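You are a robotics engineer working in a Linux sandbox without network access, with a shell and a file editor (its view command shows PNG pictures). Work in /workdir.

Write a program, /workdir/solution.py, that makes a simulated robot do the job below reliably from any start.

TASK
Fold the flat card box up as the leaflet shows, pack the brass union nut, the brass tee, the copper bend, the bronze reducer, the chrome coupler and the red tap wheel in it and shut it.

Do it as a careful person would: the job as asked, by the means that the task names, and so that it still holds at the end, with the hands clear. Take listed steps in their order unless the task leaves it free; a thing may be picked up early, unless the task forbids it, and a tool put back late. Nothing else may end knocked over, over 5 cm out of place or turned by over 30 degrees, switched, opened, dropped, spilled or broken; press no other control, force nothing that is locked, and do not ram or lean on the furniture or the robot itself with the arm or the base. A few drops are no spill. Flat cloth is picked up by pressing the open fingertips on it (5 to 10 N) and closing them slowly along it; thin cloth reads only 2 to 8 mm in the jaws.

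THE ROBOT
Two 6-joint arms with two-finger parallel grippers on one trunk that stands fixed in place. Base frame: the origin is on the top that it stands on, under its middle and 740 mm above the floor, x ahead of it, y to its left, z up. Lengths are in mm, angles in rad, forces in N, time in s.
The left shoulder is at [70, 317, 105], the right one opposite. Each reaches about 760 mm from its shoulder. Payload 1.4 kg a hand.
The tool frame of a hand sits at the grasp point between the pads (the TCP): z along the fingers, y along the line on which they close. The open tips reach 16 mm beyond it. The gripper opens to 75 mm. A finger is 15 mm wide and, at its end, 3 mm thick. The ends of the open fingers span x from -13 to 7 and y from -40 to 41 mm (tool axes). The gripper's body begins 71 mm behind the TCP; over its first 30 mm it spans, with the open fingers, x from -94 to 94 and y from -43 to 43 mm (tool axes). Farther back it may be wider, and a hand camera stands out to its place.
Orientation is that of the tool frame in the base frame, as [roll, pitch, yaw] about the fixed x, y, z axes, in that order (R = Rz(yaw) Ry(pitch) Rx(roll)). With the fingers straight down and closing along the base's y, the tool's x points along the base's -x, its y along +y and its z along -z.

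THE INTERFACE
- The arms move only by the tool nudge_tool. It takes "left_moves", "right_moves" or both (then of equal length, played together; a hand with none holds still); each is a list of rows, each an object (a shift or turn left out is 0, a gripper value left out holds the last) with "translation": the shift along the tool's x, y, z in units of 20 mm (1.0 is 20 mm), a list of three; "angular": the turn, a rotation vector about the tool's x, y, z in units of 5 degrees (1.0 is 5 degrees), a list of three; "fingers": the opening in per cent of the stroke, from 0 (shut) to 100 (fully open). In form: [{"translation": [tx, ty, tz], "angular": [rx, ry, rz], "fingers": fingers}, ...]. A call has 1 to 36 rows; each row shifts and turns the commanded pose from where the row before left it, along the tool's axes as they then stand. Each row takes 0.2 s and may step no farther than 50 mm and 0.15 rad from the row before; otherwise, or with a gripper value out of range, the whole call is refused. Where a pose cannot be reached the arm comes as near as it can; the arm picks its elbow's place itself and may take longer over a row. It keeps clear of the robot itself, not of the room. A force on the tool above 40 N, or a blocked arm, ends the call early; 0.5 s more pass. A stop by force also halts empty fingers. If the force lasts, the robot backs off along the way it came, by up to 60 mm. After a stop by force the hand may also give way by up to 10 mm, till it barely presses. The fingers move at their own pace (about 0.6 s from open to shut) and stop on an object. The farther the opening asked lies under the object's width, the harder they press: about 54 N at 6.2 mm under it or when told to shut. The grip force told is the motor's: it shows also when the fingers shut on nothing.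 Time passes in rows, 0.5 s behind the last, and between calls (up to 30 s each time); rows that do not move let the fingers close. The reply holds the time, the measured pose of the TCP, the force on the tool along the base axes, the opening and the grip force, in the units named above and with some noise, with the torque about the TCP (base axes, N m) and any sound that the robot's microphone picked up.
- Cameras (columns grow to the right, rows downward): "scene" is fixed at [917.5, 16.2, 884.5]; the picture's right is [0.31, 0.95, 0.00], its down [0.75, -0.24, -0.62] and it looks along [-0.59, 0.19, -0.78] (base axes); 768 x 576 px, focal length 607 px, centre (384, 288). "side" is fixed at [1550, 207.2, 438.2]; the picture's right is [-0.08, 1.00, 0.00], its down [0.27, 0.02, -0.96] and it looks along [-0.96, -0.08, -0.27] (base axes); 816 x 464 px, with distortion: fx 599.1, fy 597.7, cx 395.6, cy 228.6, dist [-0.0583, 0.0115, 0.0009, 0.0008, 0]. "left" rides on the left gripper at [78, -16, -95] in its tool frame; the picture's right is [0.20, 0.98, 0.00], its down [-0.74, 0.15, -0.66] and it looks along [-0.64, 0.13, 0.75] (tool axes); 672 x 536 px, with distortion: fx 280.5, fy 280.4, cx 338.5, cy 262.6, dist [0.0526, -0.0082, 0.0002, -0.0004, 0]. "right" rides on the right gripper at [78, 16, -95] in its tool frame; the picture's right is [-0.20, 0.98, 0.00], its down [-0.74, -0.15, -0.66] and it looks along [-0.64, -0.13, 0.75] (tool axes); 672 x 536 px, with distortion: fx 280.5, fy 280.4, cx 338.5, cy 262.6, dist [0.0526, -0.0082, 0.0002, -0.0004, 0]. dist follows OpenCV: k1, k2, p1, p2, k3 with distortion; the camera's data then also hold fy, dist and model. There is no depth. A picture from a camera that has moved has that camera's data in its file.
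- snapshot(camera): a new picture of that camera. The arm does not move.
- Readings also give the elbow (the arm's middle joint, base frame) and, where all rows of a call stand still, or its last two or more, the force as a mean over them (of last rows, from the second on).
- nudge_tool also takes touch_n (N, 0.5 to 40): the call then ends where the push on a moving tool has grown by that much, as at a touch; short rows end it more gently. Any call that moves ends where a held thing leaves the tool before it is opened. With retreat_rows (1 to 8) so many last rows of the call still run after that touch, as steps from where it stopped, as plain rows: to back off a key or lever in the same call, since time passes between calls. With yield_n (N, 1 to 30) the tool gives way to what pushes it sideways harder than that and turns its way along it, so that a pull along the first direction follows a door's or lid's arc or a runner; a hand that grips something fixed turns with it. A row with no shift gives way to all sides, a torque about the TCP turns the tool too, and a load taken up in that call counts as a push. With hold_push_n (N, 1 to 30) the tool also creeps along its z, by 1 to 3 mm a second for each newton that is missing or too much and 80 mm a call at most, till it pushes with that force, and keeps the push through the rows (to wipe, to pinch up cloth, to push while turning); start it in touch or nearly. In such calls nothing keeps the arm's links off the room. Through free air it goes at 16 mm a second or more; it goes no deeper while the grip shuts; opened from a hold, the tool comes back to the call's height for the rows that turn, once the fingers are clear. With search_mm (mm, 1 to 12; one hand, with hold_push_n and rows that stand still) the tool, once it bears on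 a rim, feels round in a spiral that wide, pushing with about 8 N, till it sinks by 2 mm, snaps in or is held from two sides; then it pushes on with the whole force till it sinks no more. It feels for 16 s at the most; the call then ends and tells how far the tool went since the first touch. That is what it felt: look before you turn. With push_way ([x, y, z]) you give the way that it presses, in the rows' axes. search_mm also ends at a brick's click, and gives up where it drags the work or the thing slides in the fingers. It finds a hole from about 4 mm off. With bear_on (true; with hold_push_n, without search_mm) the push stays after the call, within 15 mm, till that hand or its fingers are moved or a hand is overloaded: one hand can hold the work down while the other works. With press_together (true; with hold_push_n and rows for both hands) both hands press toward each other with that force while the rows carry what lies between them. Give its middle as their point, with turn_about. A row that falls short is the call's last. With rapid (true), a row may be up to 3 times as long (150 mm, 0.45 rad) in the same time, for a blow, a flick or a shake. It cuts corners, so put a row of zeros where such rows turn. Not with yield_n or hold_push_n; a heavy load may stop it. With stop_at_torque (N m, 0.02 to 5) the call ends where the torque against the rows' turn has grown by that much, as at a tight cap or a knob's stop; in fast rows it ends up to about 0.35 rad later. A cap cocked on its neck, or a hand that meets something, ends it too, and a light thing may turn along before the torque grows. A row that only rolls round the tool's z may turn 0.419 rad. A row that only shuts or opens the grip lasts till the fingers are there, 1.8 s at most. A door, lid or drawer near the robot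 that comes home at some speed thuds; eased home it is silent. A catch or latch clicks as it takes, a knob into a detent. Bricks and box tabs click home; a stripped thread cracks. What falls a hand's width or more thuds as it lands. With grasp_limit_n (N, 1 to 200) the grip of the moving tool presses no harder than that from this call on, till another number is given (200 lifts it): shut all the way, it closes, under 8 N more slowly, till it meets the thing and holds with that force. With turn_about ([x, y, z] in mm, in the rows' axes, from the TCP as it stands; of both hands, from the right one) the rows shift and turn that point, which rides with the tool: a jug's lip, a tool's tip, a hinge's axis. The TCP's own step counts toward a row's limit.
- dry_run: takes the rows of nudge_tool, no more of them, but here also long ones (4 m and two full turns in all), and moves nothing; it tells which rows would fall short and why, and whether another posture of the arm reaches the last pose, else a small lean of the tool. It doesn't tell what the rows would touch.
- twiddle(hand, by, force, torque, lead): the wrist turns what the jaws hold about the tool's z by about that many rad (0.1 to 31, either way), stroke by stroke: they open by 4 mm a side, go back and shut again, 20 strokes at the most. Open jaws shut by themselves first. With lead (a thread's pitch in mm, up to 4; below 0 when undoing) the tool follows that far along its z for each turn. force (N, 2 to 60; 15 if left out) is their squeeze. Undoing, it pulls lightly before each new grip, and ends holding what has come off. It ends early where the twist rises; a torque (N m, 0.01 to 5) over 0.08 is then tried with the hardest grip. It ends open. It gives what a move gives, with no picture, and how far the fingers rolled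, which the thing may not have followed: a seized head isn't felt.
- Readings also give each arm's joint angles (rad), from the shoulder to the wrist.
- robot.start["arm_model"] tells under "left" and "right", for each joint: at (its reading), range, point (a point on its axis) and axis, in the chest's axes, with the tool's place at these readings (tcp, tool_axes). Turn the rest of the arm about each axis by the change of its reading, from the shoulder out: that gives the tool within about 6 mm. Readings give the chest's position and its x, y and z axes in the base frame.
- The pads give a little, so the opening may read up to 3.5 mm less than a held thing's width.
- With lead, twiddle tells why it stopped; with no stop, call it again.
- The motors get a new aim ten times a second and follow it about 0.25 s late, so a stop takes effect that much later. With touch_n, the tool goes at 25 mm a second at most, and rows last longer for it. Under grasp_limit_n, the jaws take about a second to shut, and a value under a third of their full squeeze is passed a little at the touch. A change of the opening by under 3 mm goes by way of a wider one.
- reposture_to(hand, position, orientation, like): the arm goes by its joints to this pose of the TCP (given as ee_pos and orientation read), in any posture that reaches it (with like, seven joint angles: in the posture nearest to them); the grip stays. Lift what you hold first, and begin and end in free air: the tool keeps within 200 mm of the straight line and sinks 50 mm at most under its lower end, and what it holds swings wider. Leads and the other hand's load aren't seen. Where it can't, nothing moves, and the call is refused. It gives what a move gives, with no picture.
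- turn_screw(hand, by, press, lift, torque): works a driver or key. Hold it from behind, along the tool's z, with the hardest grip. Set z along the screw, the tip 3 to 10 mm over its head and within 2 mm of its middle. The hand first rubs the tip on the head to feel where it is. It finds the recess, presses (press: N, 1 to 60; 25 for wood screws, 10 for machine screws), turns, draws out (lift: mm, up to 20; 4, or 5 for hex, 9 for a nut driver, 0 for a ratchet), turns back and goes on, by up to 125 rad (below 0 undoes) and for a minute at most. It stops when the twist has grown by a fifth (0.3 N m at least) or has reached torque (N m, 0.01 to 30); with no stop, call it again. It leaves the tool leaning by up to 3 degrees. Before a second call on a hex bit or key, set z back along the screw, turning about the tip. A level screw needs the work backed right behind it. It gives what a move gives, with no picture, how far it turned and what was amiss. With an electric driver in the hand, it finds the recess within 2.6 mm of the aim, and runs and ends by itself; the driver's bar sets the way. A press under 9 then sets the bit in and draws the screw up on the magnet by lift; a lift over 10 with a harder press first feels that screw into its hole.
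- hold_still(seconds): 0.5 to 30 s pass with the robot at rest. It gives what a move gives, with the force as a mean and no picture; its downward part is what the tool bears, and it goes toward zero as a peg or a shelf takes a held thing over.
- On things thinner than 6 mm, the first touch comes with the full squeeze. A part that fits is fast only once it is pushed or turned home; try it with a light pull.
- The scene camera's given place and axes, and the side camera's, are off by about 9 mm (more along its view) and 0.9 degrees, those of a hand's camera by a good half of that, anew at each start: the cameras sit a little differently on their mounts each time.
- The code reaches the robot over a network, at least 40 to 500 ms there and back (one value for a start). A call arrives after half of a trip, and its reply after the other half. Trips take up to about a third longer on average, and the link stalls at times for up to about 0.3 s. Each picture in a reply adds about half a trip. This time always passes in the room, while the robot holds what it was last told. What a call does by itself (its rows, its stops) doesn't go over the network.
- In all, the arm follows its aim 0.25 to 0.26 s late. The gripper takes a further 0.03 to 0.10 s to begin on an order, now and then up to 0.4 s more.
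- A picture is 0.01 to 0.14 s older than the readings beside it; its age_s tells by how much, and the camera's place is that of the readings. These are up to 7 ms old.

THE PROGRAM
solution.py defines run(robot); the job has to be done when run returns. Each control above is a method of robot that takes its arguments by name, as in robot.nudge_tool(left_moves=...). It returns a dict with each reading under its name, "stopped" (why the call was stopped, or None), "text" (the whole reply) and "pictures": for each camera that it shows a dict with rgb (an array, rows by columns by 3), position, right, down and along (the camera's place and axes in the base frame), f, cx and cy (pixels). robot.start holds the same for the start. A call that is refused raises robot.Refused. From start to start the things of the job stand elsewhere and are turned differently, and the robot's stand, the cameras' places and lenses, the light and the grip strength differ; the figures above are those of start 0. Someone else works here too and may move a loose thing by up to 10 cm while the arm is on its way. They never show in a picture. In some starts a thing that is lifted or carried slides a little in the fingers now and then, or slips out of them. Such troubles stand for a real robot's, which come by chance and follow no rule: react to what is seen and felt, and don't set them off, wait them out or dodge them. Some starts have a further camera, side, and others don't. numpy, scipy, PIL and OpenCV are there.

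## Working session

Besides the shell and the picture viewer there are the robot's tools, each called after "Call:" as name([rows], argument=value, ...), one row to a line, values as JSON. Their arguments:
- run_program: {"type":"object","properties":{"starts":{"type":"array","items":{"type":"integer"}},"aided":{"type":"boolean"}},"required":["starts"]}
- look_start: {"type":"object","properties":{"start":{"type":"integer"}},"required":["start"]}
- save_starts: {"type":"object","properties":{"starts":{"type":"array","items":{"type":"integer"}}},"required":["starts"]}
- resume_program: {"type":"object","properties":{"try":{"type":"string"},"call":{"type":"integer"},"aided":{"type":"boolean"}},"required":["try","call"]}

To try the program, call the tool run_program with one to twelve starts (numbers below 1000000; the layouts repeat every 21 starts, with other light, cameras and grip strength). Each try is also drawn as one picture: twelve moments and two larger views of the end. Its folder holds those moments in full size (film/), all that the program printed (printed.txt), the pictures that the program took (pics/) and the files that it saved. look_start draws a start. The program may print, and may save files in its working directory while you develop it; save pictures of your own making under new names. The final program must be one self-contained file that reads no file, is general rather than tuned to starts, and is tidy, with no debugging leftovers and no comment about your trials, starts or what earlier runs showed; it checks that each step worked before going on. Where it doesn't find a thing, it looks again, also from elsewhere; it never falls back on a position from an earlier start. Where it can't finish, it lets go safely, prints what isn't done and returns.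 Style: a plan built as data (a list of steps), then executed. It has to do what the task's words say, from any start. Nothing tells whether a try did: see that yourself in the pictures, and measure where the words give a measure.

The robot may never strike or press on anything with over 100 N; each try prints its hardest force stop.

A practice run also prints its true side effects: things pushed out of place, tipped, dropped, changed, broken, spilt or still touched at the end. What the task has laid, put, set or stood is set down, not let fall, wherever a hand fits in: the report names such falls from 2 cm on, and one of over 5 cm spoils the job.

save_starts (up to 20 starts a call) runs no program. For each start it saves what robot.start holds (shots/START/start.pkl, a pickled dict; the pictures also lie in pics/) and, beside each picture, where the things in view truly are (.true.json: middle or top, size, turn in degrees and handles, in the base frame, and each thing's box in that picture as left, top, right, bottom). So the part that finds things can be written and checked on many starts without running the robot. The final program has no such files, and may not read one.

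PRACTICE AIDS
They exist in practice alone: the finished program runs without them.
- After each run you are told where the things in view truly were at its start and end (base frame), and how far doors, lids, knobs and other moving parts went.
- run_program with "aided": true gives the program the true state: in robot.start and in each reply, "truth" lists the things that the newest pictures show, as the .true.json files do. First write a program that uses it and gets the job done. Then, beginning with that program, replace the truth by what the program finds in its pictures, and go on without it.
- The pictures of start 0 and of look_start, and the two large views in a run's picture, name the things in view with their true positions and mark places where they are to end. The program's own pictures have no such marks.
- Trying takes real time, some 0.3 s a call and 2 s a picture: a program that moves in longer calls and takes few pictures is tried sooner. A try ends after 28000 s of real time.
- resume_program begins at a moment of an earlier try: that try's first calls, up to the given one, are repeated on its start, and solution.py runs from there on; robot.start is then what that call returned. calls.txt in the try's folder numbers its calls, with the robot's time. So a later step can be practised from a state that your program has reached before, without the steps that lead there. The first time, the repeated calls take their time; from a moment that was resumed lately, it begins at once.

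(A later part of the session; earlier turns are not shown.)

View /workdir/v/a.png

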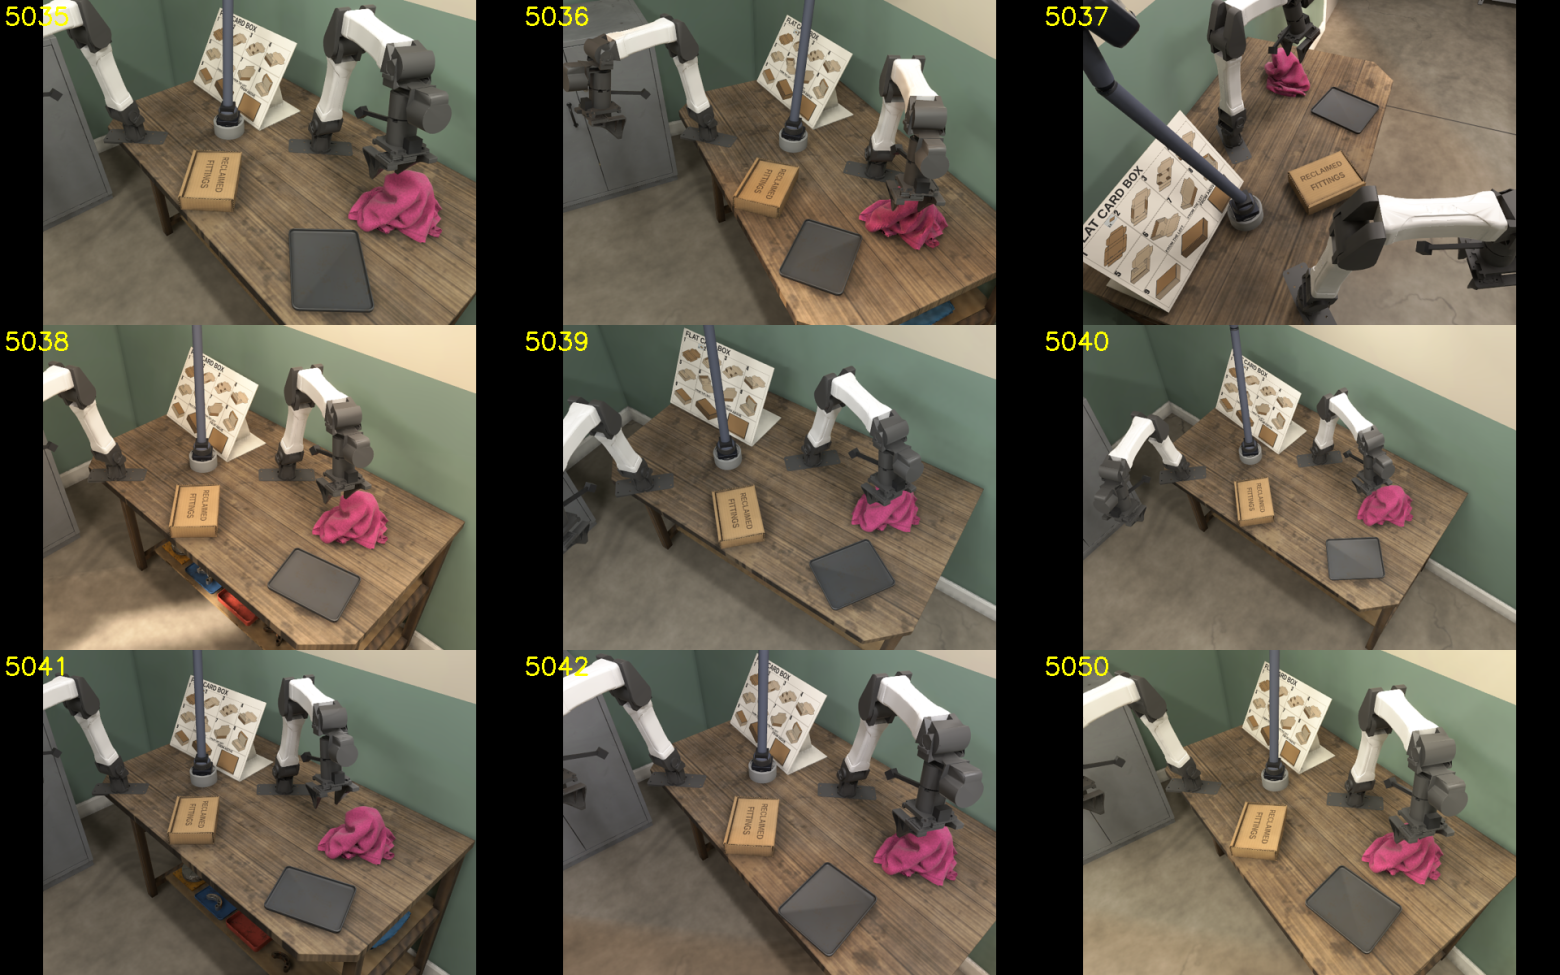

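Call:
run_program(starts=[5043,5044,5045,5047,5048,5049,5051,5052,5053])

```text
start 5043: the program ran to its end; ended at 919 s after 485 calls; force stops 0; side effects: none; picture: runs/101_start5043/film.png
truly, at the start (base frame, mm): flat card box middle [226.0, 109.0, 2.0], turned 52.0 degrees; brass union nut middle [406.0, 317.0, 12.0], turned -44.0 degrees; flat card box inside top [225.0, 110.0, 3.0], turned 52.0 degrees; brass tee middle [449.0, 272.0, 14.0], turned -44.0 degrees; copper bend middle [501.0, 225.0, 13.0], turned -44.0 degrees; bronze reducer middle [455.0, 367.0, 14.0], turned -44.0 degrees; chrome coupler middle [499.0, 324.0, 14.0], turned -44.0 degrees; red tap wheel middle [544.0, 280.0, 13.0], turned -44.0 degrees; fittings tray middle [477.0, 301.0, 6.0], turned -44.0 degrees; flat card box right side middle [300.0, 203.0, 2.0], turned to 0.0 degrees (shut 90.0, open 0.0); flat card box right front ear middle [374.0, 145.0, 2.0], turned to -0.0 degrees (shut 90.0, open 0.0); flat card box right back ear middle [228.0, 259.0, 2.0], turned to 0.0 degrees (shut 90.0, open 0.0); pink t-shirt middle [326.0, 487.0, 35.0], its own corners (two of the hem, then the upper outer ends) [[380.0, 427.0, 2.0], [313.0, 468.0, 1.0], [384.0, 568.0, 1.0], [317.0, 393.0, 3.0]], the middle of its top edge [298.0, 589.0, 2.0], 17% lying open; flat card box right lid wing middle [150.0, 306.0, 2.0], turned to 0.0 degrees (shut 90.0, open 0.0); flat card box front wall middle [299.0, 52.0, 2.0], turned to -0.0 degrees (shut 90.0, open 0.0); flat card box wall top middle [319.0, 37.0, 2.0], turned to -0.0 degrees (shut 90.0, open 0.0)
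truly, at the end (base frame, mm): flat card box middle [266.0, 1.0, 2.0], turned 1.0 degrees; brass union nut middle [212.0, 23.0, 11.0], turned -149.0 degrees; flat card box inside top [266.0, 2.0, 3.0], turned 1.0 degrees; brass tee middle [262.0, 27.0, 13.0], turned -90.0 degrees; copper bend middle [313.0, 20.0, 12.0], turned -89.0 degrees; bronze reducer middle [211.0, -18.0, 13.0], turned -148.0 degrees; chrome coupler middle [263.0, -19.0, 13.0], turned -91.0 degrees; red tap wheel middle [315.0, -23.0, 12.0], turned -148.0 degrees; pink t-shirt middle [326.0, 487.0, 35.0], its own corners (two of the hem, then the upper outer ends) [[380.0, 427.0, 2.0], [313.0, 468.0, 1.0], [384.0, 568.0, 1.0], [317.0, 393.0, 3.0]], the middle of its top edge [298.0, 589.0, 2.0], 17% lying open; fittings tray middle [476.0, 298.0, 6.0], turned -44.0 degrees; flat card box right back ear middle [336.0, 67.0, 24.0], turned to 92.9 degrees (shut 90.0, open 0.0); flat card box back wall middle [264.0, 71.0, 24.0], turned to 87.8 degrees (shut 90.0, open 0.0); flat card box wall top middle [267.0, -65.0, 47.0], turned to 87.2 degrees (shut 90.0, open 0.0); flat card box right front ear middle [335.0, -64.0, 24.0], turned to 89.6 degrees (shut 90.0, open 0.0); flat card box front wall middle [267.0, -69.0, 24.0], turned to 89.3 degrees (shut 90.0, open 0.0); flat card box inner wall middle [267.0, -61.0, 25.0], turned to 91.9 degrees (shut 90.0, open 0.0)
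truly, parts that move: flat card box right side turns from 90 (shut) to 0 (open) degrees: 0 at the start, 0 to 136.2 on the way, 89.2 at the end; flat card box right front ear turns from 90 (shut) to 0 (open) degrees: -0 at the start, -3.6 to 146.2 on the way, 89.6 at the end; flat card box right back ear turns from 90 (shut) to 0 (open) degrees: 0 at the start, -1.1 to 172 on the way, 92.9 at the end; flat card box right lid wing turns from 90 (shut) to 0 (open) degrees: 0 at the start, 0 to 168 on the way, 95.1 at the end; flat card box front wall turns from 90 (shut) to 0 (open) degrees: -0 at the start, -0.3 to 91.6 on the way, 89.3 at the end; flat card box wall top turns from 90 (shut) to 0 (open) degrees: -0 at the start, -0 to 98.3 on the way, 87.2 at the end; flat card box left front ear turns from 90 (shut) to 0 (open) degrees: -0 at the start, -6.5 to 148.7 on the way, 89.6 at the end; flat card box back wall turns from 90 (shut) to 0 (open) degrees: -0 at the start, -2.4 to 90.8 on the way, 87.8 at the end
The box is folded, packed and shut.

start 5044: the program ran to its end; ended at 857 s after 481 calls; force stops 0; side effects: none; picture: runs/101_start5044/film.png
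truly, at the start (base frame, mm): flat card box middle [222.0, 78.0, 2.0], turned 48.0 degrees; brass union nut middle [567.0, 377.0, 12.0], turned -166.0 degrees; flat card box inside top [221.0, 79.0, 3.0], turned 48.0 degrees; brass tee middle [507.0, 363.0, 14.0], turned -166.0 degrees; copper bend middle [439.0, 344.0, 13.0], turned -166.0 degrees; bronze reducer middle [584.0, 309.0, 14.0], turned -166.0 degrees; chrome coupler middle [524.0, 293.0, 14.0], turned -166.0 degrees; red tap wheel middle [464.0, 278.0, 13.0], turned -166.0 degrees; pink t-shirt middle [315.0, 494.0, 32.0], its own corners (two of the hem, then the upper outer ends) [[379.0, 426.0, 2.0], [313.0, 468.0, 1.0], [385.0, 569.0, 1.0], [317.0, 393.0, 3.0]], the middle of its top edge [299.0, 590.0, 2.0], 18% lying open; flat card box inner wall middle [329.0, -17.0, 2.0], turned to 0.0 degrees (shut 90.0, open 0.0); flat card box left front ear middle [213.0, -73.0, 2.0], turned to -0.0 degrees (shut 90.0, open 0.0); flat card box wall top middle [310.0, 0.0, 2.0], turned to -0.0 degrees (shut 90.0, open 0.0); flat card box front wall middle [290.0, 17.0, 2.0], turned to -0.0 degrees (shut 90.0, open 0.0); flat card box right lid wing middle [160.0, 280.0, 2.0], turned to 0.0 degrees (shut 90.0, open 0.0); flat card box left side middle [142.0, -10.0, 2.0], turned to 0.0 degrees (shut 90.0, open 0.0); flat card box right front ear middle [372.0, 104.0, 2.0], turned to -0.0 degrees (shut 90.0, open 0.0)
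truly, at the end (base frame, mm): flat card box middle [263.0, -2.0, 2.0], turned 1.0 degrees; brass union nut middle [209.0, 24.0, 11.0], turned 90.0 degrees; flat card box inside top [263.0, 0.0, 3.0], turned 1.0 degrees; brass tee middle [261.0, 26.0, 13.0], turned 90.0 degrees; copper bend middle [311.0, 27.0, 12.0], turned 91.0 degrees; bronze reducer middle [208.0, -19.0, 13.0], turned 90.0 degrees; chrome coupler middle [262.0, -22.0, 13.0], turned 90.0 degrees; red tap wheel middle [313.0, -22.0, 12.0], turned 97.0 degrees; pink t-shirt middle [315.0, 494.0, 32.0], its own corners (two of the hem, then the upper outer ends) [[379.0, 426.0, 2.0], [313.0, 468.0, 1.0], [385.0, 569.0, 1.0], [317.0, 393.0, 3.0]], the middle of its top edge [299.0, 590.0, 2.0], 18% lying open; fittings tray middle [518.0, 322.0, 6.0], turned -166.0 degrees; flat card box right back ear middle [333.0, 62.0, 24.0], turned to 95.4 degrees (shut 90.0, open 0.0); flat card box back wall middle [262.0, 68.0, 24.0], turned to 88.2 degrees (shut 90.0, open 0.0); flat card box right front ear middle [332.0, -67.0, 24.0], turned to 89.6 degrees (shut 90.0, open 0.0); flat card box wall top middle [264.0, -68.0, 47.0], turned to 89.3 degrees (shut 90.0, open 0.0); flat card box front wall middle [264.0, -71.0, 24.0], turned to 89.3 degrees (shut 90.0, open 0.0); flat card box inner wall middle [264.0, -64.0, 25.0], turned to 89.8 degrees (shut 90.0, open 0.0)
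truly, parts that move: flat card box inner wall turns from 90 (shut) to 0 (open) degrees: 0 at the start, 0 to 109 on the way, 89.8 at the end; flat card box left front ear turns from 90 (shut) to 0 (open) degrees: -0 at the start, -14.6 to 147.8 on the way, 89.6 at the end; flat card box wall top turns from 90 (shut) to 0 (open) degrees: -0 at the start, -0 to 97.7 on the way, 89.3 at the end; flat card box front wall turns from 90 (shut) to 0 (open) degrees: -0 at the start, -0.3 to 91.5 on the way, 89.3 at the end; flat card box right lid wing turns from 90 (shut) to 0 (open) degrees: 0 at the start, 0 to 169 on the way, 95.1 at the end; flat card box left side turns from 90 (shut) to 0 (open) degrees: 0 at the start, 0 to 141.4 on the way, 89.3 at the end; flat card box right front ear turns from 90 (shut) to 0 (open) degrees: -0 at the start, -2.2 to 149.9 on the way, 89.6 at the end; flat card box right back ear turns from 90 (shut) to 0 (open) degrees: 0 at the start, -1.3 to 172 on the way, 95.4 at the end
The box is folded, packed and shut.

start 5045: the program ran to its end; ended at 939 s after 498 calls; force stops 0; side effects: none; picture: runs/101_start5045/film.png
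truly, at the start (base frame, mm): flat card box middle [237.0, 87.0, 2.0], turned 55.0 degrees; brass union nut middle [442.0, 268.0, 12.0], turned -14.0 degrees; flat card box inside top [235.0, 88.0, 3.0], turned 55.0 degrees; brass tee middle [502.0, 252.0, 14.0], turned -14.0 degrees; copper bend middle [570.0, 237.0, 13.0], turned -14.0 degrees; bronze reducer middle [459.0, 336.0, 14.0], turned -14.0 degrees; chrome coupler middle [519.0, 321.0, 14.0], turned -14.0 degrees; red tap wheel middle [579.0, 307.0, 13.0], turned -14.0 degrees; pink t-shirt middle [323.0, 491.0, 33.0], its own corners (two of the hem, then the upper outer ends) [[380.0, 427.0, 2.0], [313.0, 468.0, 1.0], [384.0, 568.0, 1.0], [317.0, 393.0, 3.0]], the middle of its top edge [299.0, 590.0, 2.0], 17% lying open; flat card box left front ear middle [246.0, -65.0, 2.0], turned to -0.0 degrees (shut 90.0, open 0.0); flat card box inner wall middle [354.0, 5.0, 2.0], turned to 0.0 degrees (shut 90.0, open 0.0); flat card box wall top middle [333.0, 19.0, 2.0], turned to -0.0 degrees (shut 90.0, open 0.0); flat card box right lid wing middle [150.0, 280.0, 2.0], turned to 0.0 degrees (shut 90.0, open 0.0); flat card box front wall middle [312.0, 34.0, 2.0], turned to -0.0 degrees (shut 90.0, open 0.0); flat card box left side middle [168.0, -11.0, 2.0], turned to 0.0 degrees (shut 90.0, open 0.0); flat card box right back ear middle [230.0, 236.0, 2.0], turned to 0.0 degrees (shut 90.0, open 0.0)
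truly, at the end (base frame, mm): flat card box middle [266.0, 7.0, 2.0], turned 2.0 degrees; brass union nut middle [212.0, 28.0, 11.0], turned -117.0 degrees; flat card box inside top [266.0, 9.0, 3.0], turned 2.0 degrees; brass tee middle [261.0, 33.0, 13.0], turned -92.0 degrees; copper bend middle [315.0, 31.0, 12.0], turned -89.0 degrees; bronze reducer middle [213.0, -15.0, 13.0], turned -119.0 degrees; chrome coupler middle [265.0, -19.0, 13.0], turned -93.0 degrees; red tap wheel middle [318.0, -14.0, 12.0], turned -117.0 degrees; pink t-shirt middle [323.0, 491.0, 33.0], its own corners (two of the hem, then the upper outer ends) [[380.0, 427.0, 2.0], [313.0, 468.0, 1.0], [384.0, 568.0, 1.0], [317.0, 393.0, 3.0]], the middle of its top edge [299.0, 590.0, 2.0], 17% lying open; fittings tray middle [514.0, 286.0, 6.0], turned -13.0 degrees; flat card box right back ear middle [335.0, 75.0, 24.0], turned to 90.6 degrees (shut 90.0, open 0.0); flat card box back wall middle [264.0, 77.0, 24.0], turned to 87.9 degrees (shut 90.0, open 0.0); flat card box left back ear middle [193.0, 70.0, 24.0], turned to 90.7 degrees (shut 90.0, open 0.0); flat card box wall top middle [268.0, -59.0, 47.0], turned to 89.9 degrees (shut 90.0, open 0.0); flat card box right front ear middle [336.0, -56.0, 24.0], turned to 89.6 degrees (shut 90.0, open 0.0); flat card box front wall middle [268.0, -62.0, 24.0], turned to 89.4 degrees (shut 90.0, open 0.0)
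truly, parts that move: flat card box left front ear turns from 90 (shut) to 0 (open) degrees: -0 at the start, -10.9 to 149.9 on the way, 89.6 at the end; flat card box inner wall turns from 90 (shut) to 0 (open) degrees: 0 at the start, 0 to 108.9 on the way, 90.7 at the end; flat card box wall top turns from 90 (shut) to 0 (open) degrees: -0 at the start, -0 to 97.5 on the way, 89.9 at the end; flat card box right lid wing turns from 90 (shut) to 0 (open) degrees: 0 at the start, 0 to 168.7 on the way, 95.5 at the end; flat card box front wall turns from 90 (shut) to 0 (open) degrees: -0 at the start, -0.2 to 91.9 on the way, 89.4 at the end; flat card box left side turns from 90 (shut) to 0 (open) degrees: 0 at the start, 0 to 139.6 on the way, 89.2 at the end; flat card box right back ear turns from 90 (shut) to 0 (open) degrees: 0 at the start, -1.6 to 172 on the way, 90.6 at the end; flat card box right side turns from 90 (shut) to 0 (open) degrees: 0 at the start, 0 to 135.1 on the way, 89.2 at the end
The box is folded, packed and shut.

start 5047: the program ran to its end; ended at 859 s after 493 calls; force stops 0; side effects: none; picture: runs/101_start5047/film.png
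truly, at the start (base frame, mm): flat card box middle [224.0, 87.0, 2.0], turned 27.0 degrees; brass union nut middle [450.0, 295.0, 12.0], turned -51.0 degrees; flat card box inside top [223.0, 88.0, 3.0], turned 27.0 degrees; brass tee middle [488.0, 245.0, 14.0], turned -51.0 degrees; copper bend middle [533.0, 192.0, 13.0], turned -51.0 degrees; bronze reducer middle [504.0, 339.0, 14.0], turned -51.0 degrees; chrome coupler middle [543.0, 291.0, 14.0], turned -51.0 degrees; red tap wheel middle [582.0, 242.0, 13.0], turned -51.0 degrees; fittings tray middle [519.0, 270.0, 6.0], turned -51.0 degrees; flat card box right back ear middle [289.0, 222.0, 2.0], turned to 0.0 degrees (shut 90.0, open 0.0); flat card box right lid wing middle [240.0, 298.0, 2.0], turned to 0.0 degrees (shut 90.0, open 0.0); flat card box right side middle [331.0, 140.0, 2.0], turned to 0.0 degrees (shut 90.0, open 0.0); pink t-shirt middle [326.0, 487.0, 35.0], its own corners (two of the hem, then the upper outer ends) [[380.0, 427.0, 2.0], [313.0, 468.0, 1.0], [384.0, 568.0, 1.0], [317.0, 393.0, 3.0]], the middle of its top edge [298.0, 589.0, 2.0], 17% lying open; flat card box right front ear middle [373.0, 56.0, 2.0], turned to -0.0 degrees (shut 90.0, open 0.0); flat card box back wall middle [183.0, 169.0, 2.0], turned to -0.0 degrees (shut 90.0, open 0.0); flat card box lid middle [144.0, 246.0, 2.0], turned to -0.0 degrees (shut 90.0, open 0.0)
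truly, at the end (base frame, mm): flat card box middle [260.0, -4.0, 2.0], turned 2.0 degrees; brass union nut middle [205.0, 14.0, 11.0], turned -151.0 degrees; flat card box inside top [260.0, -3.0, 3.0], turned 2.0 degrees; brass tee middle [257.0, 26.0, 13.0], turned -88.0 degrees; copper bend middle [312.0, 15.0, 12.0], turned -88.0 degrees; bronze reducer middle [208.0, -20.0, 13.0], turned -149.0 degrees; chrome coupler middle [259.0, -22.0, 13.0], turned 179.0 degrees; red tap wheel middle [312.0, -24.0, 12.0], turned -148.0 degrees; pink t-shirt middle [326.0, 487.0, 35.0], its own corners (two of the hem, then the upper outer ends) [[380.0, 427.0, 2.0], [313.0, 468.0, 1.0], [384.0, 568.0, 1.0], [317.0, 393.0, 3.0]], the middle of its top edge [298.0, 589.0, 2.0], 17% lying open; fittings tray middle [519.0, 270.0, 6.0], turned -51.0 degrees; flat card box right back ear middle [329.0, 62.0, 24.0], turned to 92.3 degrees (shut 90.0, open 0.0); flat card box back wall middle [258.0, 66.0, 24.0], turned to 87.7 degrees (shut 90.0, open 0.0); flat card box wall top middle [262.0, -70.0, 47.0], turned to 88.0 degrees (shut 90.0, open 0.0); flat card box right front ear middle [330.0, -68.0, 24.0], turned to 89.6 degrees (shut 90.0, open 0.0); flat card box front wall middle [262.0, -74.0, 24.0], turned to 89.3 degrees (shut 90.0, open 0.0); flat card box inner wall middle [262.0, -67.0, 25.0], turned to 91.1 degrees (shut 90.0, open 0.0)
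truly, parts that move: flat card box right back ear turns from 90 (shut) to 0 (open) degrees: 0 at the start, -1.2 to 172 on the way, 92.3 at the end; flat card box right lid wing turns from 90 (shut) to 0 (open) degrees: 0 at the start, 0 to 167.7 on the way, 94.1 at the end; flat card box right side turns from 90 (shut) to 0 (open) degrees: 0 at the start, 0 to 135.7 on the way, 89.2 at the end; flat card box right front ear turns from 90 (shut) to 0 (open) degrees: -0 at the start, -2.6 to 149.9 on the way, 89.6 at the end; flat card box back wall turns from 90 (shut) to 0 (open) degrees: -0 at the start, -2.5 to 90.8 on the way, 87.7 at the end; flat card box lid turns from 90 (shut) to 0 (open) degrees: -0 at the start, -0.6 to 95.2 on the way, 95.2 at the end; flat card box inner wall turns from 90 (shut) to 0 (open) degrees: 0 at the start, 0 to 109.7 on the way, 91.1 at the end; flat card box lid flap turns from 90 (shut) to 0 (open) degrees: 0 at the start, 0 to 107.2 on the way, 84.4 at the end
The box is folded, packed and shut.

start 5048: the program ran to its end; ended at 960 s after 493 calls; force stops 0; side effects: none; picture: runs/101_start5048/film.png
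truly, at the start (base frame, mm): flat card box middle [207.0, 99.0, 2.0], turned 24.0 degrees; brass union nut middle [535.0, 226.0, 12.0], turned 146.0 degrees; flat card box inside top [206.0, 100.0, 3.0], turned 24.0 degrees; brass tee middle [484.0, 262.0, 14.0], turned 146.0 degrees; copper bend middle [425.0, 299.0, 13.0], turned 146.0 degrees; bronze reducer middle [496.0, 168.0, 14.0], turned 146.0 degrees; chrome coupler middle [444.0, 202.0, 14.0], turned 146.0 degrees; red tap wheel middle [393.0, 237.0, 13.0], turned 146.0 degrees; fittings tray middle [462.0, 229.0, 6.0], turned 146.0 degrees; flat card box right back ear middle [279.0, 230.0, 2.0], turned to 0.0 degrees (shut 90.0, open 0.0); flat card box right lid wing middle [234.0, 308.0, 2.0], turned to 0.0 degrees (shut 90.0, open 0.0); flat card box right side middle [316.0, 147.0, 2.0], turned to 0.0 degrees (shut 90.0, open 0.0); pink t-shirt middle [326.0, 487.0, 35.0], its own corners (two of the hem, then the upper outer ends) [[380.0, 427.0, 2.0], [313.0, 468.0, 1.0], [384.0, 568.0, 1.0], [317.0, 393.0, 3.0]], the middle of its top edge [298.0, 589.0, 2.0], 17% lying open; flat card box right front ear middle [354.0, 60.0, 2.0], turned to -0.0 degrees (shut 90.0, open 0.0); flat card box back wall middle [170.0, 183.0, 2.0], turned to -0.0 degrees (shut 90.0, open 0.0); flat card box lid middle [135.0, 262.0, 2.0], turned to -0.0 degrees (shut 90.0, open 0.0)
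truly, at the end (base frame, mm): flat card box middle [270.0, 5.0, 2.0], turned 1.0 degrees; brass union nut middle [215.0, 24.0, 11.0], turned 34.0 degrees; flat card box inside top [270.0, 7.0, 3.0], turned 1.0 degrees; brass tee middle [264.0, 30.0, 13.0], turned 91.0 degrees; copper bend middle [319.0, 39.0, 12.0], turned 90.0 degrees; bronze reducer middle [217.0, -13.0, 13.0], turned 61.0 degrees; chrome coupler middle [268.0, -19.0, 13.0], turned 92.0 degrees; red tap wheel middle [319.0, -18.0, 12.0], turned 54.0 degrees; pink t-shirt middle [326.0, 487.0, 35.0], its own corners (two of the hem, then the upper outer ends) [[380.0, 427.0, 2.0], [313.0, 468.0, 1.0], [384.0, 568.0, 1.0], [317.0, 393.0, 3.0]], the middle of its top edge [298.0, 589.0, 2.0], 17% lying open; fittings tray middle [460.0, 222.0, 6.0], turned 147.0 degrees; flat card box right back ear middle [339.0, 71.0, 24.0], turned to 93.0 degrees (shut 90.0, open 0.0); flat card box back wall middle [268.0, 75.0, 24.0], turned to 87.8 degrees (shut 90.0, open 0.0); flat card box right front ear middle [339.0, -59.0, 24.0], turned to 89.6 degrees (shut 90.0, open 0.0); flat card box wall top middle [271.0, -61.0, 47.0], turned to 87.6 degrees (shut 90.0, open 0.0); flat card box front wall middle [271.0, -64.0, 24.0], turned to 89.4 degrees (shut 90.0, open 0.0); flat card box left back ear middle [197.0, 68.0, 24.0], turned to 92.9 degrees (shut 90.0, open 0.0)
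truly, parts that move: flat card box right back ear turns from 90 (shut) to 0 (open) degrees: 0 at the start, -1.2 to 172 on the way, 93 at the end; flat card box right lid wing turns from 90 (shut) to 0 (open) degrees: 0 at the start, 0 to 168.9 on the way, 95.8 at the end; flat card box right side turns from 90 (shut) to 0 (open) degrees: 0 at the start, 0 to 135.8 on the way, 89.1 at the end; flat card box right front ear turns from 90 (shut) to 0 (open) degrees: -0 at the start, -2.9 to 149.3 on the way, 89.6 at the end; flat card box back wall turns from 90 (shut) to 0 (open) degrees: -0 at the start, -7.6 to 90.9 on the way, 87.8 at the end; flat card box lid turns from 90 (shut) to 0 (open) degrees: -0 at the start, -0.4 to 95.1 on the way, 95.1 at the end; flat card box inner wall turns from 90 (shut) to 0 (open) degrees: 0 at the start, 0 to 109.3 on the way, 91.7 at the end; flat card box lid flap turns from 90 (shut) to 0 (open) degrees: 0 at the start, 0 to 108 on the way, 84.3 at the end
The box is folded, packed and shut.

start 5049: the program ran to its end; ended at 802 s after 468 calls; force stops 0; side effects: fit tray was pushed out of place; picture: runs/101_start5049/film.png
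truly, at the start (base frame, mm): flat card box middle [192.0, 91.0, 2.0], turned 50.0 degrees; brass union nut middle [486.0, 177.0, 12.0], turned 35.0 degrees; flat card box inside top [190.0, 92.0, 3.0], turned 50.0 degrees; brass tee middle [537.0, 211.0, 14.0], turned 35.0 degrees; copper bend middle [594.0, 253.0, 13.0], turned 35.0 degrees; bronze reducer middle [445.0, 234.0, 14.0], turned 35.0 degrees; chrome coupler middle [496.0, 270.0, 14.0], turned 35.0 degrees; red tap wheel middle [546.0, 305.0, 13.0], turned 35.0 degrees; fittings tray middle [514.0, 243.0, 6.0], turned 35.0 degrees; pink t-shirt middle [291.0, 452.0, 35.0], its own corners (two of the hem, then the upper outer ends) [[344.0, 392.0, 2.0], [278.0, 432.0, 1.0], [349.0, 533.0, 1.0], [282.0, 357.0, 3.0]], the middle of its top edge [263.0, 554.0, 2.0], 17% lying open; flat card box right side middle [267.0, 183.0, 2.0], turned to 0.0 degrees (shut 90.0, open 0.0); flat card box right front ear middle [340.0, 123.0, 2.0], turned to -0.0 degrees (shut 90.0, open 0.0); flat card box right back ear middle [197.0, 241.0, 2.0], turned to 0.0 degrees (shut 90.0, open 0.0); flat card box right lid wing middle [121.0, 290.0, 2.0], turned to 0.0 degrees (shut 90.0, open 0.0); flat card box front wall middle [262.0, 33.0, 2.0], turned to -0.0 degrees (shut 90.0, open 0.0); flat card box wall top middle [282.0, 16.0, 2.0], turned to -0.0 degrees (shut 90.0, open 0.0)
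truly, at the end (base frame, mm): flat card box middle [332.0, -49.0, 2.0], turned 45.0 degrees; brass union nut middle [525.0, 197.0, 12.0], turned 26.0 degrees; flat card box inside top [330.0, -48.0, 3.0], turned 45.0 degrees; brass tee middle [581.0, 223.0, 14.0], turned 27.0 degrees; copper bend middle [643.0, 256.0, 13.0], turned 27.0 degrees; bronze reducer middle [494.0, 259.0, 14.0], turned 27.0 degrees; chrome coupler middle [549.0, 287.0, 14.0], turned 27.0 degrees; red tap wheel middle [604.0, 316.0, 13.0], turned 27.0 degrees; pink t-shirt middle [291.0, 452.0, 35.0], its own corners (two of the hem, then the upper outer ends) [[344.0, 392.0, 2.0], [278.0, 432.0, 1.0], [349.0, 533.0, 1.0], [282.0, 357.0, 3.0]], the middle of its top edge [263.0, 554.0, 2.0], 17% lying open; fittings tray middle [564.0, 259.0, 6.0], turned 27.0 degrees; flat card box right lid wing middle [281.0, 156.0, 2.0], turned to 0.6 degrees (shut 90.0, open 0.0); flat card box left front ear middle [329.0, -153.0, 30.0], turned to 78.0 degrees (shut 90.0, open 0.0); flat card box inner wall middle [420.0, -138.0, 22.0], turned to 10.4 degrees (shut 90.0, open 0.0); flat card box wall top middle [413.0, -131.0, -1.0], turned to 65.1 degrees (shut 90.0, open 0.0); flat card box left side middle [259.0, -121.0, 24.0], turned to 76.0 degrees (shut 90.0, open 0.0); flat card box front wall middle [396.0, -114.0, -1.0], turned to -7.3 degrees (shut 90.0, open 0.0)
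truly, parts that move: flat card box right side turns from 90 (shut) to 0 (open) degrees: 0 at the start, 0 to 135 on the way, 73.6 at the end; flat card box right front ear turns from 90 (shut) to 0 (open) degrees: -0 at the start, -1.5 to 152 on the way, 83.7 at the end; flat card box right back ear turns from 90 (shut) to 0 (open) degrees: 0 at the start, -1.4 to 172 on the way, 95.4 at the end; flat card box right lid wing turns from 90 (shut) to 0 (open) degrees: 0 at the start, 0 to 0.7 on the way, 0.6 at the end; flat card box front wall turns from 90 (shut) to 0 (open) degrees: -0 at the start, -45 to 92.2 on the way, -7.3 at the end; flat card box wall top turns from 90 (shut) to 0 (open) degrees: -0 at the start, -0 to 112.9 on the way, 65.1 at the end; flat card box inner wall turns from 90 (shut) to 0 (open) degrees: 0 at the start, 0 to 25.4 on the way, 10.4 at the end; flat card box left front ear turns from 90 (shut) to 0 (open) degrees: -0 at the start, -6.7 to 147.3 on the way, 78 at the end
Not yet done: press its tabs into the slots.
Trouble in the step 'press its tabs into the slots': the inner wall does not go down.
Trouble in the step 'press its tabs into the slots': the inner wall does not go down.
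Not yet done: press its tabs into the slots.
Stopped, as the step 'press its tabs into the slots' does not work. Not done: press its tabs into the slots; raise the back wall and the lid; fold in the right wing; fold in the left wing; fold in the flap; set the right wing upright; set the left wing upright; raise the lid again; pack the brass union nut; pack the brass tee; pack the copper bend; pack the bronze reducer; pack the chrome coupler; pack the red tap wheel; see that all six are in the box; swing the lid over; tuck the flap in; press the lid home; take the hands away.

start 5051: the program ran to its end; ended at 844 s after 492 calls; force stops 0; side effects: none; picture: runs/101_start5051/film.png
truly, at the start (base frame, mm): flat card box middle [245.0, 71.0, 2.0], turned 38.0 degrees; brass union nut middle [503.0, 412.0, 12.0], turned -74.0 degrees; flat card box inside top [243.0, 72.0, 3.0], turned 38.0 degrees; brass tee middle [518.0, 352.0, 14.0], turned -74.0 degrees; copper bend middle [538.0, 285.0, 13.0], turned -75.0 degrees; bronze reducer middle [570.0, 431.0, 14.0], turned -74.0 degrees; chrome coupler middle [587.0, 371.0, 14.0], turned -74.0 degrees; red tap wheel middle [604.0, 311.0, 13.0], turned -74.0 degrees; pink t-shirt middle [324.0, 489.0, 34.0], its own corners (two of the hem, then the upper outer ends) [[380.0, 427.0, 2.0], [313.0, 468.0, 1.0], [384.0, 568.0, 1.0], [317.0, 393.0, 3.0]], the middle of its top edge [298.0, 589.0, 2.0], 17% lying open; flat card box inner wall middle [332.0, -43.0, 2.0], turned to 0.0 degrees (shut 90.0, open 0.0); flat card box right lid wing middle [220.0, 280.0, 2.0], turned to 0.0 degrees (shut 90.0, open 0.0); flat card box lid flap middle [85.0, 276.0, 2.0], turned to 0.0 degrees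 (shut 90.0, open 0.0); flat card box wall top middle [317.0, -22.0, 2.0], turned to -0.0 degrees (shut 90.0, open 0.0); flat card box left front ear middle [208.0, -77.0, 2.0], turned to -0.0 degrees (shut 90.0, open 0.0); flat card box front wall middle [301.0, -2.0, 2.0], turned to -0.0 degrees (shut 90.0, open 0.0); flat card box lid middle [135.0, 212.0, 2.0], turned to -0.0 degrees (shut 90.0, open 0.0)
truly, at the end (base frame, mm): flat card box middle [261.0, -3.0, 2.0], turned 1.0 degrees; brass union nut middle [207.0, 27.0, 11.0], turned 164.0 degrees; flat card box inside top [261.0, -1.0, 3.0], turned 1.0 degrees; brass tee middle [262.0, 20.0, 13.0], turned 180.0 degrees; copper bend middle [312.0, 13.0, 12.0], turned 177.0 degrees; bronze reducer middle [207.0, -21.0, 13.0], turned 175.0 degrees; chrome coupler middle [260.0, -23.0, 13.0], turned 180.0 degrees; red tap wheel middle [313.0, -25.0, 12.0], turned -178.0 degrees; pink t-shirt middle [324.0, 489.0, 34.0], its own corners (two of the hem, then the upper outer ends) [[380.0, 427.0, 2.0], [313.0, 468.0, 1.0], [384.0, 568.0, 1.0], [317.0, 393.0, 3.0]], the middle of its top edge [298.0, 589.0, 2.0], 17% lying open; fittings tray middle [558.0, 358.0, 6.0], turned -74.0 degrees; flat card box right back ear middle [331.0, 64.0, 24.0], turned to 90.4 degrees (shut 90.0, open 0.0); flat card box back wall middle [260.0, 67.0, 24.0], turned to 87.5 degrees (shut 90.0, open 0.0); flat card box wall top middle [263.0, -69.0, 47.0], turned to 89.2 degrees (shut 90.0, open 0.0); flat card box right front ear middle [331.0, -67.0, 24.0], turned to 89.6 degrees (shut 90.0, open 0.0); flat card box front wall middle [263.0, -72.0, 24.0], turned to 89.4 degrees (shut 90.0, open 0.0); flat card box inner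 wall middle [263.0, -65.0, 25.0], turned to 91.4 degrees (shut 90.0, open 0.0)
truly, parts that move: flat card box inner wall turns from 90 (shut) to 0 (open) degrees: 0 at the start, 0 to 107.9 on the way, 91.4 at the end; flat card box right lid wing turns from 90 (shut) to 0 (open) degrees: 0 at the start, 0 to 169 on the way, 94.6 at the end; flat card box lid flap turns from 90 (shut) to 0 (open) degrees: 0 at the start, 0 to 106.3 on the way, 82.7 at the end; flat card box wall top turns from 90 (shut) to 0 (open) degrees: -0 at the start, -0 to 98.9 on the way, 89.2 at the end; flat card box left front ear turns from 90 (shut) to 0 (open) degrees: -0 at the start, -3.9 to 149.9 on the way, 89.6 at the end; flat card box front wall turns from 90 (shut) to 0 (open) degrees: -0 at the start, -0.5 to 91.6 on the way, 89.4 at the end; flat card box lid turns from 90 (shut) to 0 (open) degrees: -0 at the start, -2.1 to 95.2 on the way, 95.2 at the end; flat card box right back ear turns from 90 (shut) to 0 (open) degrees: 0 at the start, -1.1 to 172 on the way, 90.4 at the end
The box is folded, packed and shut.

start 5052: the program ran to its end; ended at 851 s after 491 calls; force stops 0; side effects: none; picture: runs/101_start5052/film.png
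truly, at the start (base frame, mm): flat card box middle [245.0, 79.0, 2.0], turned 12.0 degrees; brass union nut middle [471.0, 332.0, 12.0], turned -20.0 degrees; flat card box inside top [245.0, 81.0, 3.0], turned 12.0 degrees; brass tee middle [529.0, 310.0, 14.0], turned -20.0 degrees; copper bend middle [596.0, 287.0, 13.0], turned -20.0 degrees; bronze reducer middle [495.0, 398.0, 14.0], turned -20.0 degrees; chrome coupler middle [554.0, 377.0, 14.0], turned -20.0 degrees; red tap wheel middle [612.0, 356.0, 13.0], turned -20.0 degrees; pink t-shirt middle [321.0, 492.0, 33.0], its own corners (two of the hem, then the upper outer ends) [[380.0, 426.0, 2.0], [313.0, 468.0, 1.0], [384.0, 568.0, 1.0], [317.0, 393.0, 3.0]], the middle of its top edge [299.0, 590.0, 2.0], 18% lying open; flat card box inner wall middle [276.0, -61.0, 2.0], turned to 0.0 degrees (shut 90.0, open 0.0); flat card box wall top middle [271.0, -36.0, 2.0], turned to -0.0 degrees (shut 90.0, open 0.0); flat card box lid flap middle [190.0, 333.0, 2.0], turned to 0.0 degrees (shut 90.0, open 0.0); flat card box right front ear middle [382.0, 12.0, 2.0], turned to -0.0 degrees (shut 90.0, open 0.0); flat card box front wall middle [265.0, -11.0, 2.0], turned to -0.0 degrees (shut 90.0, open 0.0); flat card box left front ear middle [149.0, -39.0, 2.0], turned to -0.0 degrees (shut 90.0, open 0.0); flat card box right lid wing middle [313.0, 279.0, 2.0], turned to 0.0 degrees (shut 90.0, open 0.0)
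truly, at the end (base frame, mm): flat card box middle [258.0, 3.0, 2.0], turned 1.0 degrees; brass union nut middle [204.0, 28.0, 11.0], turned -148.0 degrees; flat card box inside top [258.0, 5.0, 3.0], turned 1.0 degrees; brass tee middle [257.0, 31.0, 13.0], turned -89.0 degrees; copper bend middle [307.0, 23.0, 12.0], turned -91.0 degrees; bronze reducer middle [206.0, -24.0, 13.0], turned -148.0 degrees; chrome coupler middle [255.0, -26.0, 13.0], turned -85.0 degrees; red tap wheel middle [308.0, -16.0, 12.0], turned -135.0 degrees; pink t-shirt middle [321.0, 492.0, 33.0], its own corners (two of the hem, then the upper outer ends) [[380.0, 426.0, 2.0], [313.0, 468.0, 1.0], [384.0, 568.0, 1.0], [317.0, 393.0, 3.0]], the middle of its top edge [299.0, 590.0, 2.0], 18% lying open; fittings tray middle [548.0, 335.0, 6.0], turned -20.0 degrees; flat card box right back ear middle [328.0, 67.0, 24.0], turned to 96.8 degrees (shut 90.0, open 0.0); flat card box back wall middle [257.0, 73.0, 24.0], turned to 88.4 degrees (shut 90.0, open 0.0); flat card box right front ear middle [327.0, -62.0, 24.0], turned to 89.6 degrees (shut 90.0, open 0.0); flat card box wall top middle [259.0, -63.0, 47.0], turned to 87.1 degrees (shut 90.0, open 0.0); flat card box front wall middle [259.0, -66.0, 24.0], turned to 89.4 degrees (shut 90.0, open 0.0); flat card box inner wall middle [259.0, -59.0, 25.0], turned to 92.1 degrees (shut 90.0, open 0.0)
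truly, parts that move: flat card box inner wall turns from 90 (shut) to 0 (open) degrees: 0 at the start, 0 to 108.9 on the way, 92.1 at the end; flat card box wall top turns from 90 (shut) to 0 (open) degrees: -0 at the start, -0 to 98.6 on the way, 87.1 at the end; flat card box lid flap turns from 90 (shut) to 0 (open) degrees: 0 at the start, 0 to 107.4 on the way, 85.2 at the end; flat card box right front ear turns from 90 (shut) to 0 (open) degrees: -0 at the start, -1.2 to 151.8 on the way, 89.6 at the end; flat card box front wall turns from 90 (shut) to 0 (open) degrees: -0 at the start, -0.3 to 91.5 on the way, 89.4 at the end; flat card box left front ear turns from 90 (shut) to 0 (open) degrees: -0 at the start, -7.8 to 146.7 on the way, 89.6 at the end; flat card box right lid wing turns from 90 (shut) to 0 (open) degrees: 0 at the start, 0 to 168.7 on the way, 94.7 at the end; flat card box right side turns from 90 (shut) to 0 (open) degrees: 0 at the start, 0 to 134.8 on the way, 89.1 at the end
The box is folded, packed and shut.

start 5053: the program ran to its end; ended at 868 s after 493 calls; force stops 0; side effects: none; picture: runs/101_start5053/film.png
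truly, at the start (base frame, mm): flat card box middle [194.0, 74.0, 2.0], turned 33.0 degrees; brass union nut middle [387.0, 200.0, 12.0], turned -41.0 degrees; flat card box inside top [193.0, 75.0, 3.0], turned 33.0 degrees; brass tee middle [432.0, 158.0, 14.0], turned -41.0 degrees; copper bend middle [486.0, 113.0, 13.0], turned -41.0 degrees; bronze reducer middle [433.0, 253.0, 14.0], turned -41.0 degrees; chrome coupler middle [479.0, 212.0, 14.0], turned -41.0 degrees; red tap wheel middle [526.0, 171.0, 13.0], turned -41.0 degrees; fittings tray middle [458.0, 188.0, 6.0], turned -41.0 degrees; flat card box right back ear middle [243.0, 215.0, 2.0], turned to 0.0 degrees (shut 90.0, open 0.0); pink t-shirt middle [326.0, 487.0, 35.0], its own corners (two of the hem, then the upper outer ends) [[380.0, 427.0, 2.0], [313.0, 468.0, 1.0], [384.0, 568.0, 1.0], [317.0, 393.0, 3.0]], the middle of its top edge [298.0, 589.0, 2.0], 17% lying open; flat card box right side middle [294.0, 139.0, 2.0], turned to 0.0 degrees (shut 90.0, open 0.0); flat card box right lid wing middle [185.0, 285.0, 2.0], turned to 0.0 degrees (shut 90.0, open 0.0); flat card box right front ear middle [346.0, 61.0, 2.0], turned to -0.0 degrees (shut 90.0, open 0.0); flat card box inner wall middle [273.0, -46.0, 2.0], turned to 0.0 degrees (shut 90.0, open 0.0); flat card box back wall middle [144.0, 150.0, 2.0], turned to -0.0 degrees (shut 90.0, open 0.0)
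truly, at the end (base frame, mm): flat card box middle [263.0, -4.0, 2.0], turned 2.0 degrees; brass union nut middle [212.0, 8.0, 11.0], turned -147.0 degrees; flat card box inside top [263.0, -3.0, 3.0], turned 2.0 degrees; brass tee middle [259.0, 19.0, 13.0], turned -91.0 degrees; copper bend middle [312.0, 16.0, 12.0], turned -87.0 degrees; bronze reducer middle [209.0, -26.0, 13.0], turned -149.0 degrees; chrome coupler middle [261.0, -33.0, 13.0], turned -90.0 degrees; red tap wheel middle [311.0, -27.0, 12.0], turned -129.0 degrees; pink t-shirt middle [326.0, 487.0, 35.0], its own corners (two of the hem, then the upper outer ends) [[380.0, 427.0, 2.0], [313.0, 468.0, 1.0], [384.0, 568.0, 1.0], [317.0, 393.0, 3.0]], the middle of its top edge [298.0, 589.0, 2.0], 17% lying open; fittings tray middle [458.0, 186.0, 6.0], turned -41.0 degrees; flat card box right back ear middle [332.0, 64.0, 24.0], turned to 90.0 degrees (shut 90.0, open 0.0); flat card box back wall middle [260.0, 66.0, 24.0], turned to 87.4 degrees (shut 90.0, open 0.0); flat card box wall top middle [266.0, -70.0, 47.0], turned to 89.7 degrees (shut 90.0, open 0.0); flat card box right front ear middle [334.0, -68.0, 24.0], turned to 89.6 degrees (shut 90.0, open 0.0); flat card box front wall middle [266.0, -74.0, 24.0], turned to 89.3 degrees (shut 90.0, open 0.0); flat card box inner wall middle [265.0, -67.0, 24.0], turned to 89.4 degrees (shut 90.0, open 0.0)
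truly, parts that move: flat card box right back ear turns from 90 (shut) to 0 (open) degrees: 0 at the start, -1.1 to 172 on the way, 90 at the end; flat card box right side turns from 90 (shut) to 0 (open) degrees: 0 at the start, 0 to 136 on the way, 89.3 at the end; flat card box right lid wing turns from 90 (shut) to 0 (open) degrees: 0 at the start, 0 to 165.7 on the way, 93.1 at the end; flat card box right front ear turns from 90 (shut) to 0 (open) degrees: -0 at the start, -3.1 to 148.8 on the way, 89.6 at the end; flat card box inner wall turns from 90 (shut) to 0 (open) degrees: 0 at the start, 0 to 109.2 on the way, 89.4 at the end; flat card box back wall turns from 90 (shut) to 0 (open) degrees: -0 at the start, -1.5 to 90.8 on the way, 87.4 at the end; flat card box wall top turns from 90 (shut) to 0 (open) degrees: -0 at the start, -0 to 98.6 on the way, 89.7 at the end; flat card box lid turns from 90 (shut) to 0 (open) degrees: -0 at the start, -1.1 to 95.5 on the way, 95.5 at the end
The box is folded, packed and shut.
```

```bash
cd /workdir; ls runs/101_start5049/pics | grep png | tr '\n' ' '; echo; ls runs/101_start5049/film | tr '\n' ' '; echo; awk '{printf "%s:%s:%s ", $1,$2,substr($4,1,4)}' runs/101_start5049/calls.txt | tr ' ' '\n' | sed -n 215,300p | tr '\n' ' '
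```

```text
000_left.png 000_right.png 000_scene.png 000_side.png 006_scene.png 011_left.png 014_left.png 018_left.png 021_left.png 026_right.png 030_right.png 033_right.png 037_right.png 040_scene.png 048_left.png 049_right.png 057_left.png 058_right.png 062_scene.png 063_left.png 064_right.png 067_left.png 071_left.png 074_left.png 078_left.png 082_left.png 086_left.png 091_right.png 094_right.png 098_right.png 101_right.png 105_right.png 109_right.png 111_scene.png 114_left.png 115_right.png 134_right.png 139_left.png 140_right.png 158_left.png 179_left.png 197_left.png 201_left.png 206_left.png 207_right.png 228_right.png 245_right.png 249_right.png 260_right.png 279_right.png 281_right.png 353_left.png 354_right.png 376_left.png 377_right.png 378_scene.png 384_left.png 385_right.png 389_scene.png 395_left.png 396_right.png 399_scene.png 405_left.png 406_right.png 409_scene.png 415_left.png 416_right.png 419_scene.png 425_left.png 426_right.png 429_scene.png 458_left.png 459_right.png 460_scene.png 466_left.png 467_right.png 470_scene.png 
00_0s.png 01_30s.png 02_76s.png 03_107s.png 04_149s.png 05_237s.png 06_331s.png 07_505s.png 08_558s.png 09_624s.png 10_713s.png 11_802s.png 
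215:330.7:nudg 216:337.1:nudg 217:339.5:nudg 218:341.3:nudg 219:346.9:nudg 220:348.5:hold 221:350.9:nudg 222:355.7:nudg 223:355.8:snap 224:361.0:nudg 225:363.4:nudg 226:364.2:repo 227:366.0:nudg 228:367.0:nudg 229:370.6:nudg 230:372.6:hold 231:375.5:nudg 232:376.2:repo 233:377.0:repo 234:378.2:nudg 235:379.4:nudg 236:381.4:hold 237:383.4:nudg 238:384.8:nudg 239:386.4:nudg 240:386.4:snap 241:388.1:nudg 242:388.2:snap 243:390.7:nudg 244:392.0:nudg 245:397.8:nudg 246:399.6:nudg 247:400.4:nudg 248:402.2:nudg 249:403.8:nudg 250:405.8:hold 251:408.9:nudg 252:409.7:nudg 253:411.5:nudg 254:413.7:nudg 255:414.4:repo 256:415.7:repo 257:416.9:nudg 258:418.1:nudg 259:420.1:hold 260:422.5:nudg 261:424.1:nudg 262:425.7:nudg 263:427.0:repo 264:427.8:repo 265:428.9:nudg 266:430.1:nudg 267:431.7:hold 268:433.2:nudg 269:434.8:nudg 270:435.6:repo 271:436.4:repo 272:437.5:nudg 273:438.7:nudg 274:439.8:nudg 275:442.7:nudg 276:444.8:hold 277:446.6:nudg 278:447.5:repo 279:448.3:repo 280:449.5:nudg 281:450.6:nudg 282:451.4:nudg 283:452.6:nudg 284:453.8:nudg 285:454.6:repo 286:455.4:repo 287:456.6:nudg 288:457.7:nudg 289:459.3:nudg 290:460.2:repo 291:461.0:repo 292:462.2:nudg 293:464.3:nudg 294:466.3:hold 295:469.0:nudg 296:470.2:nudg 297:471.9:nudg 298:472.9:nudg 299:475.8:nudg 300:477.8:hold 
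```

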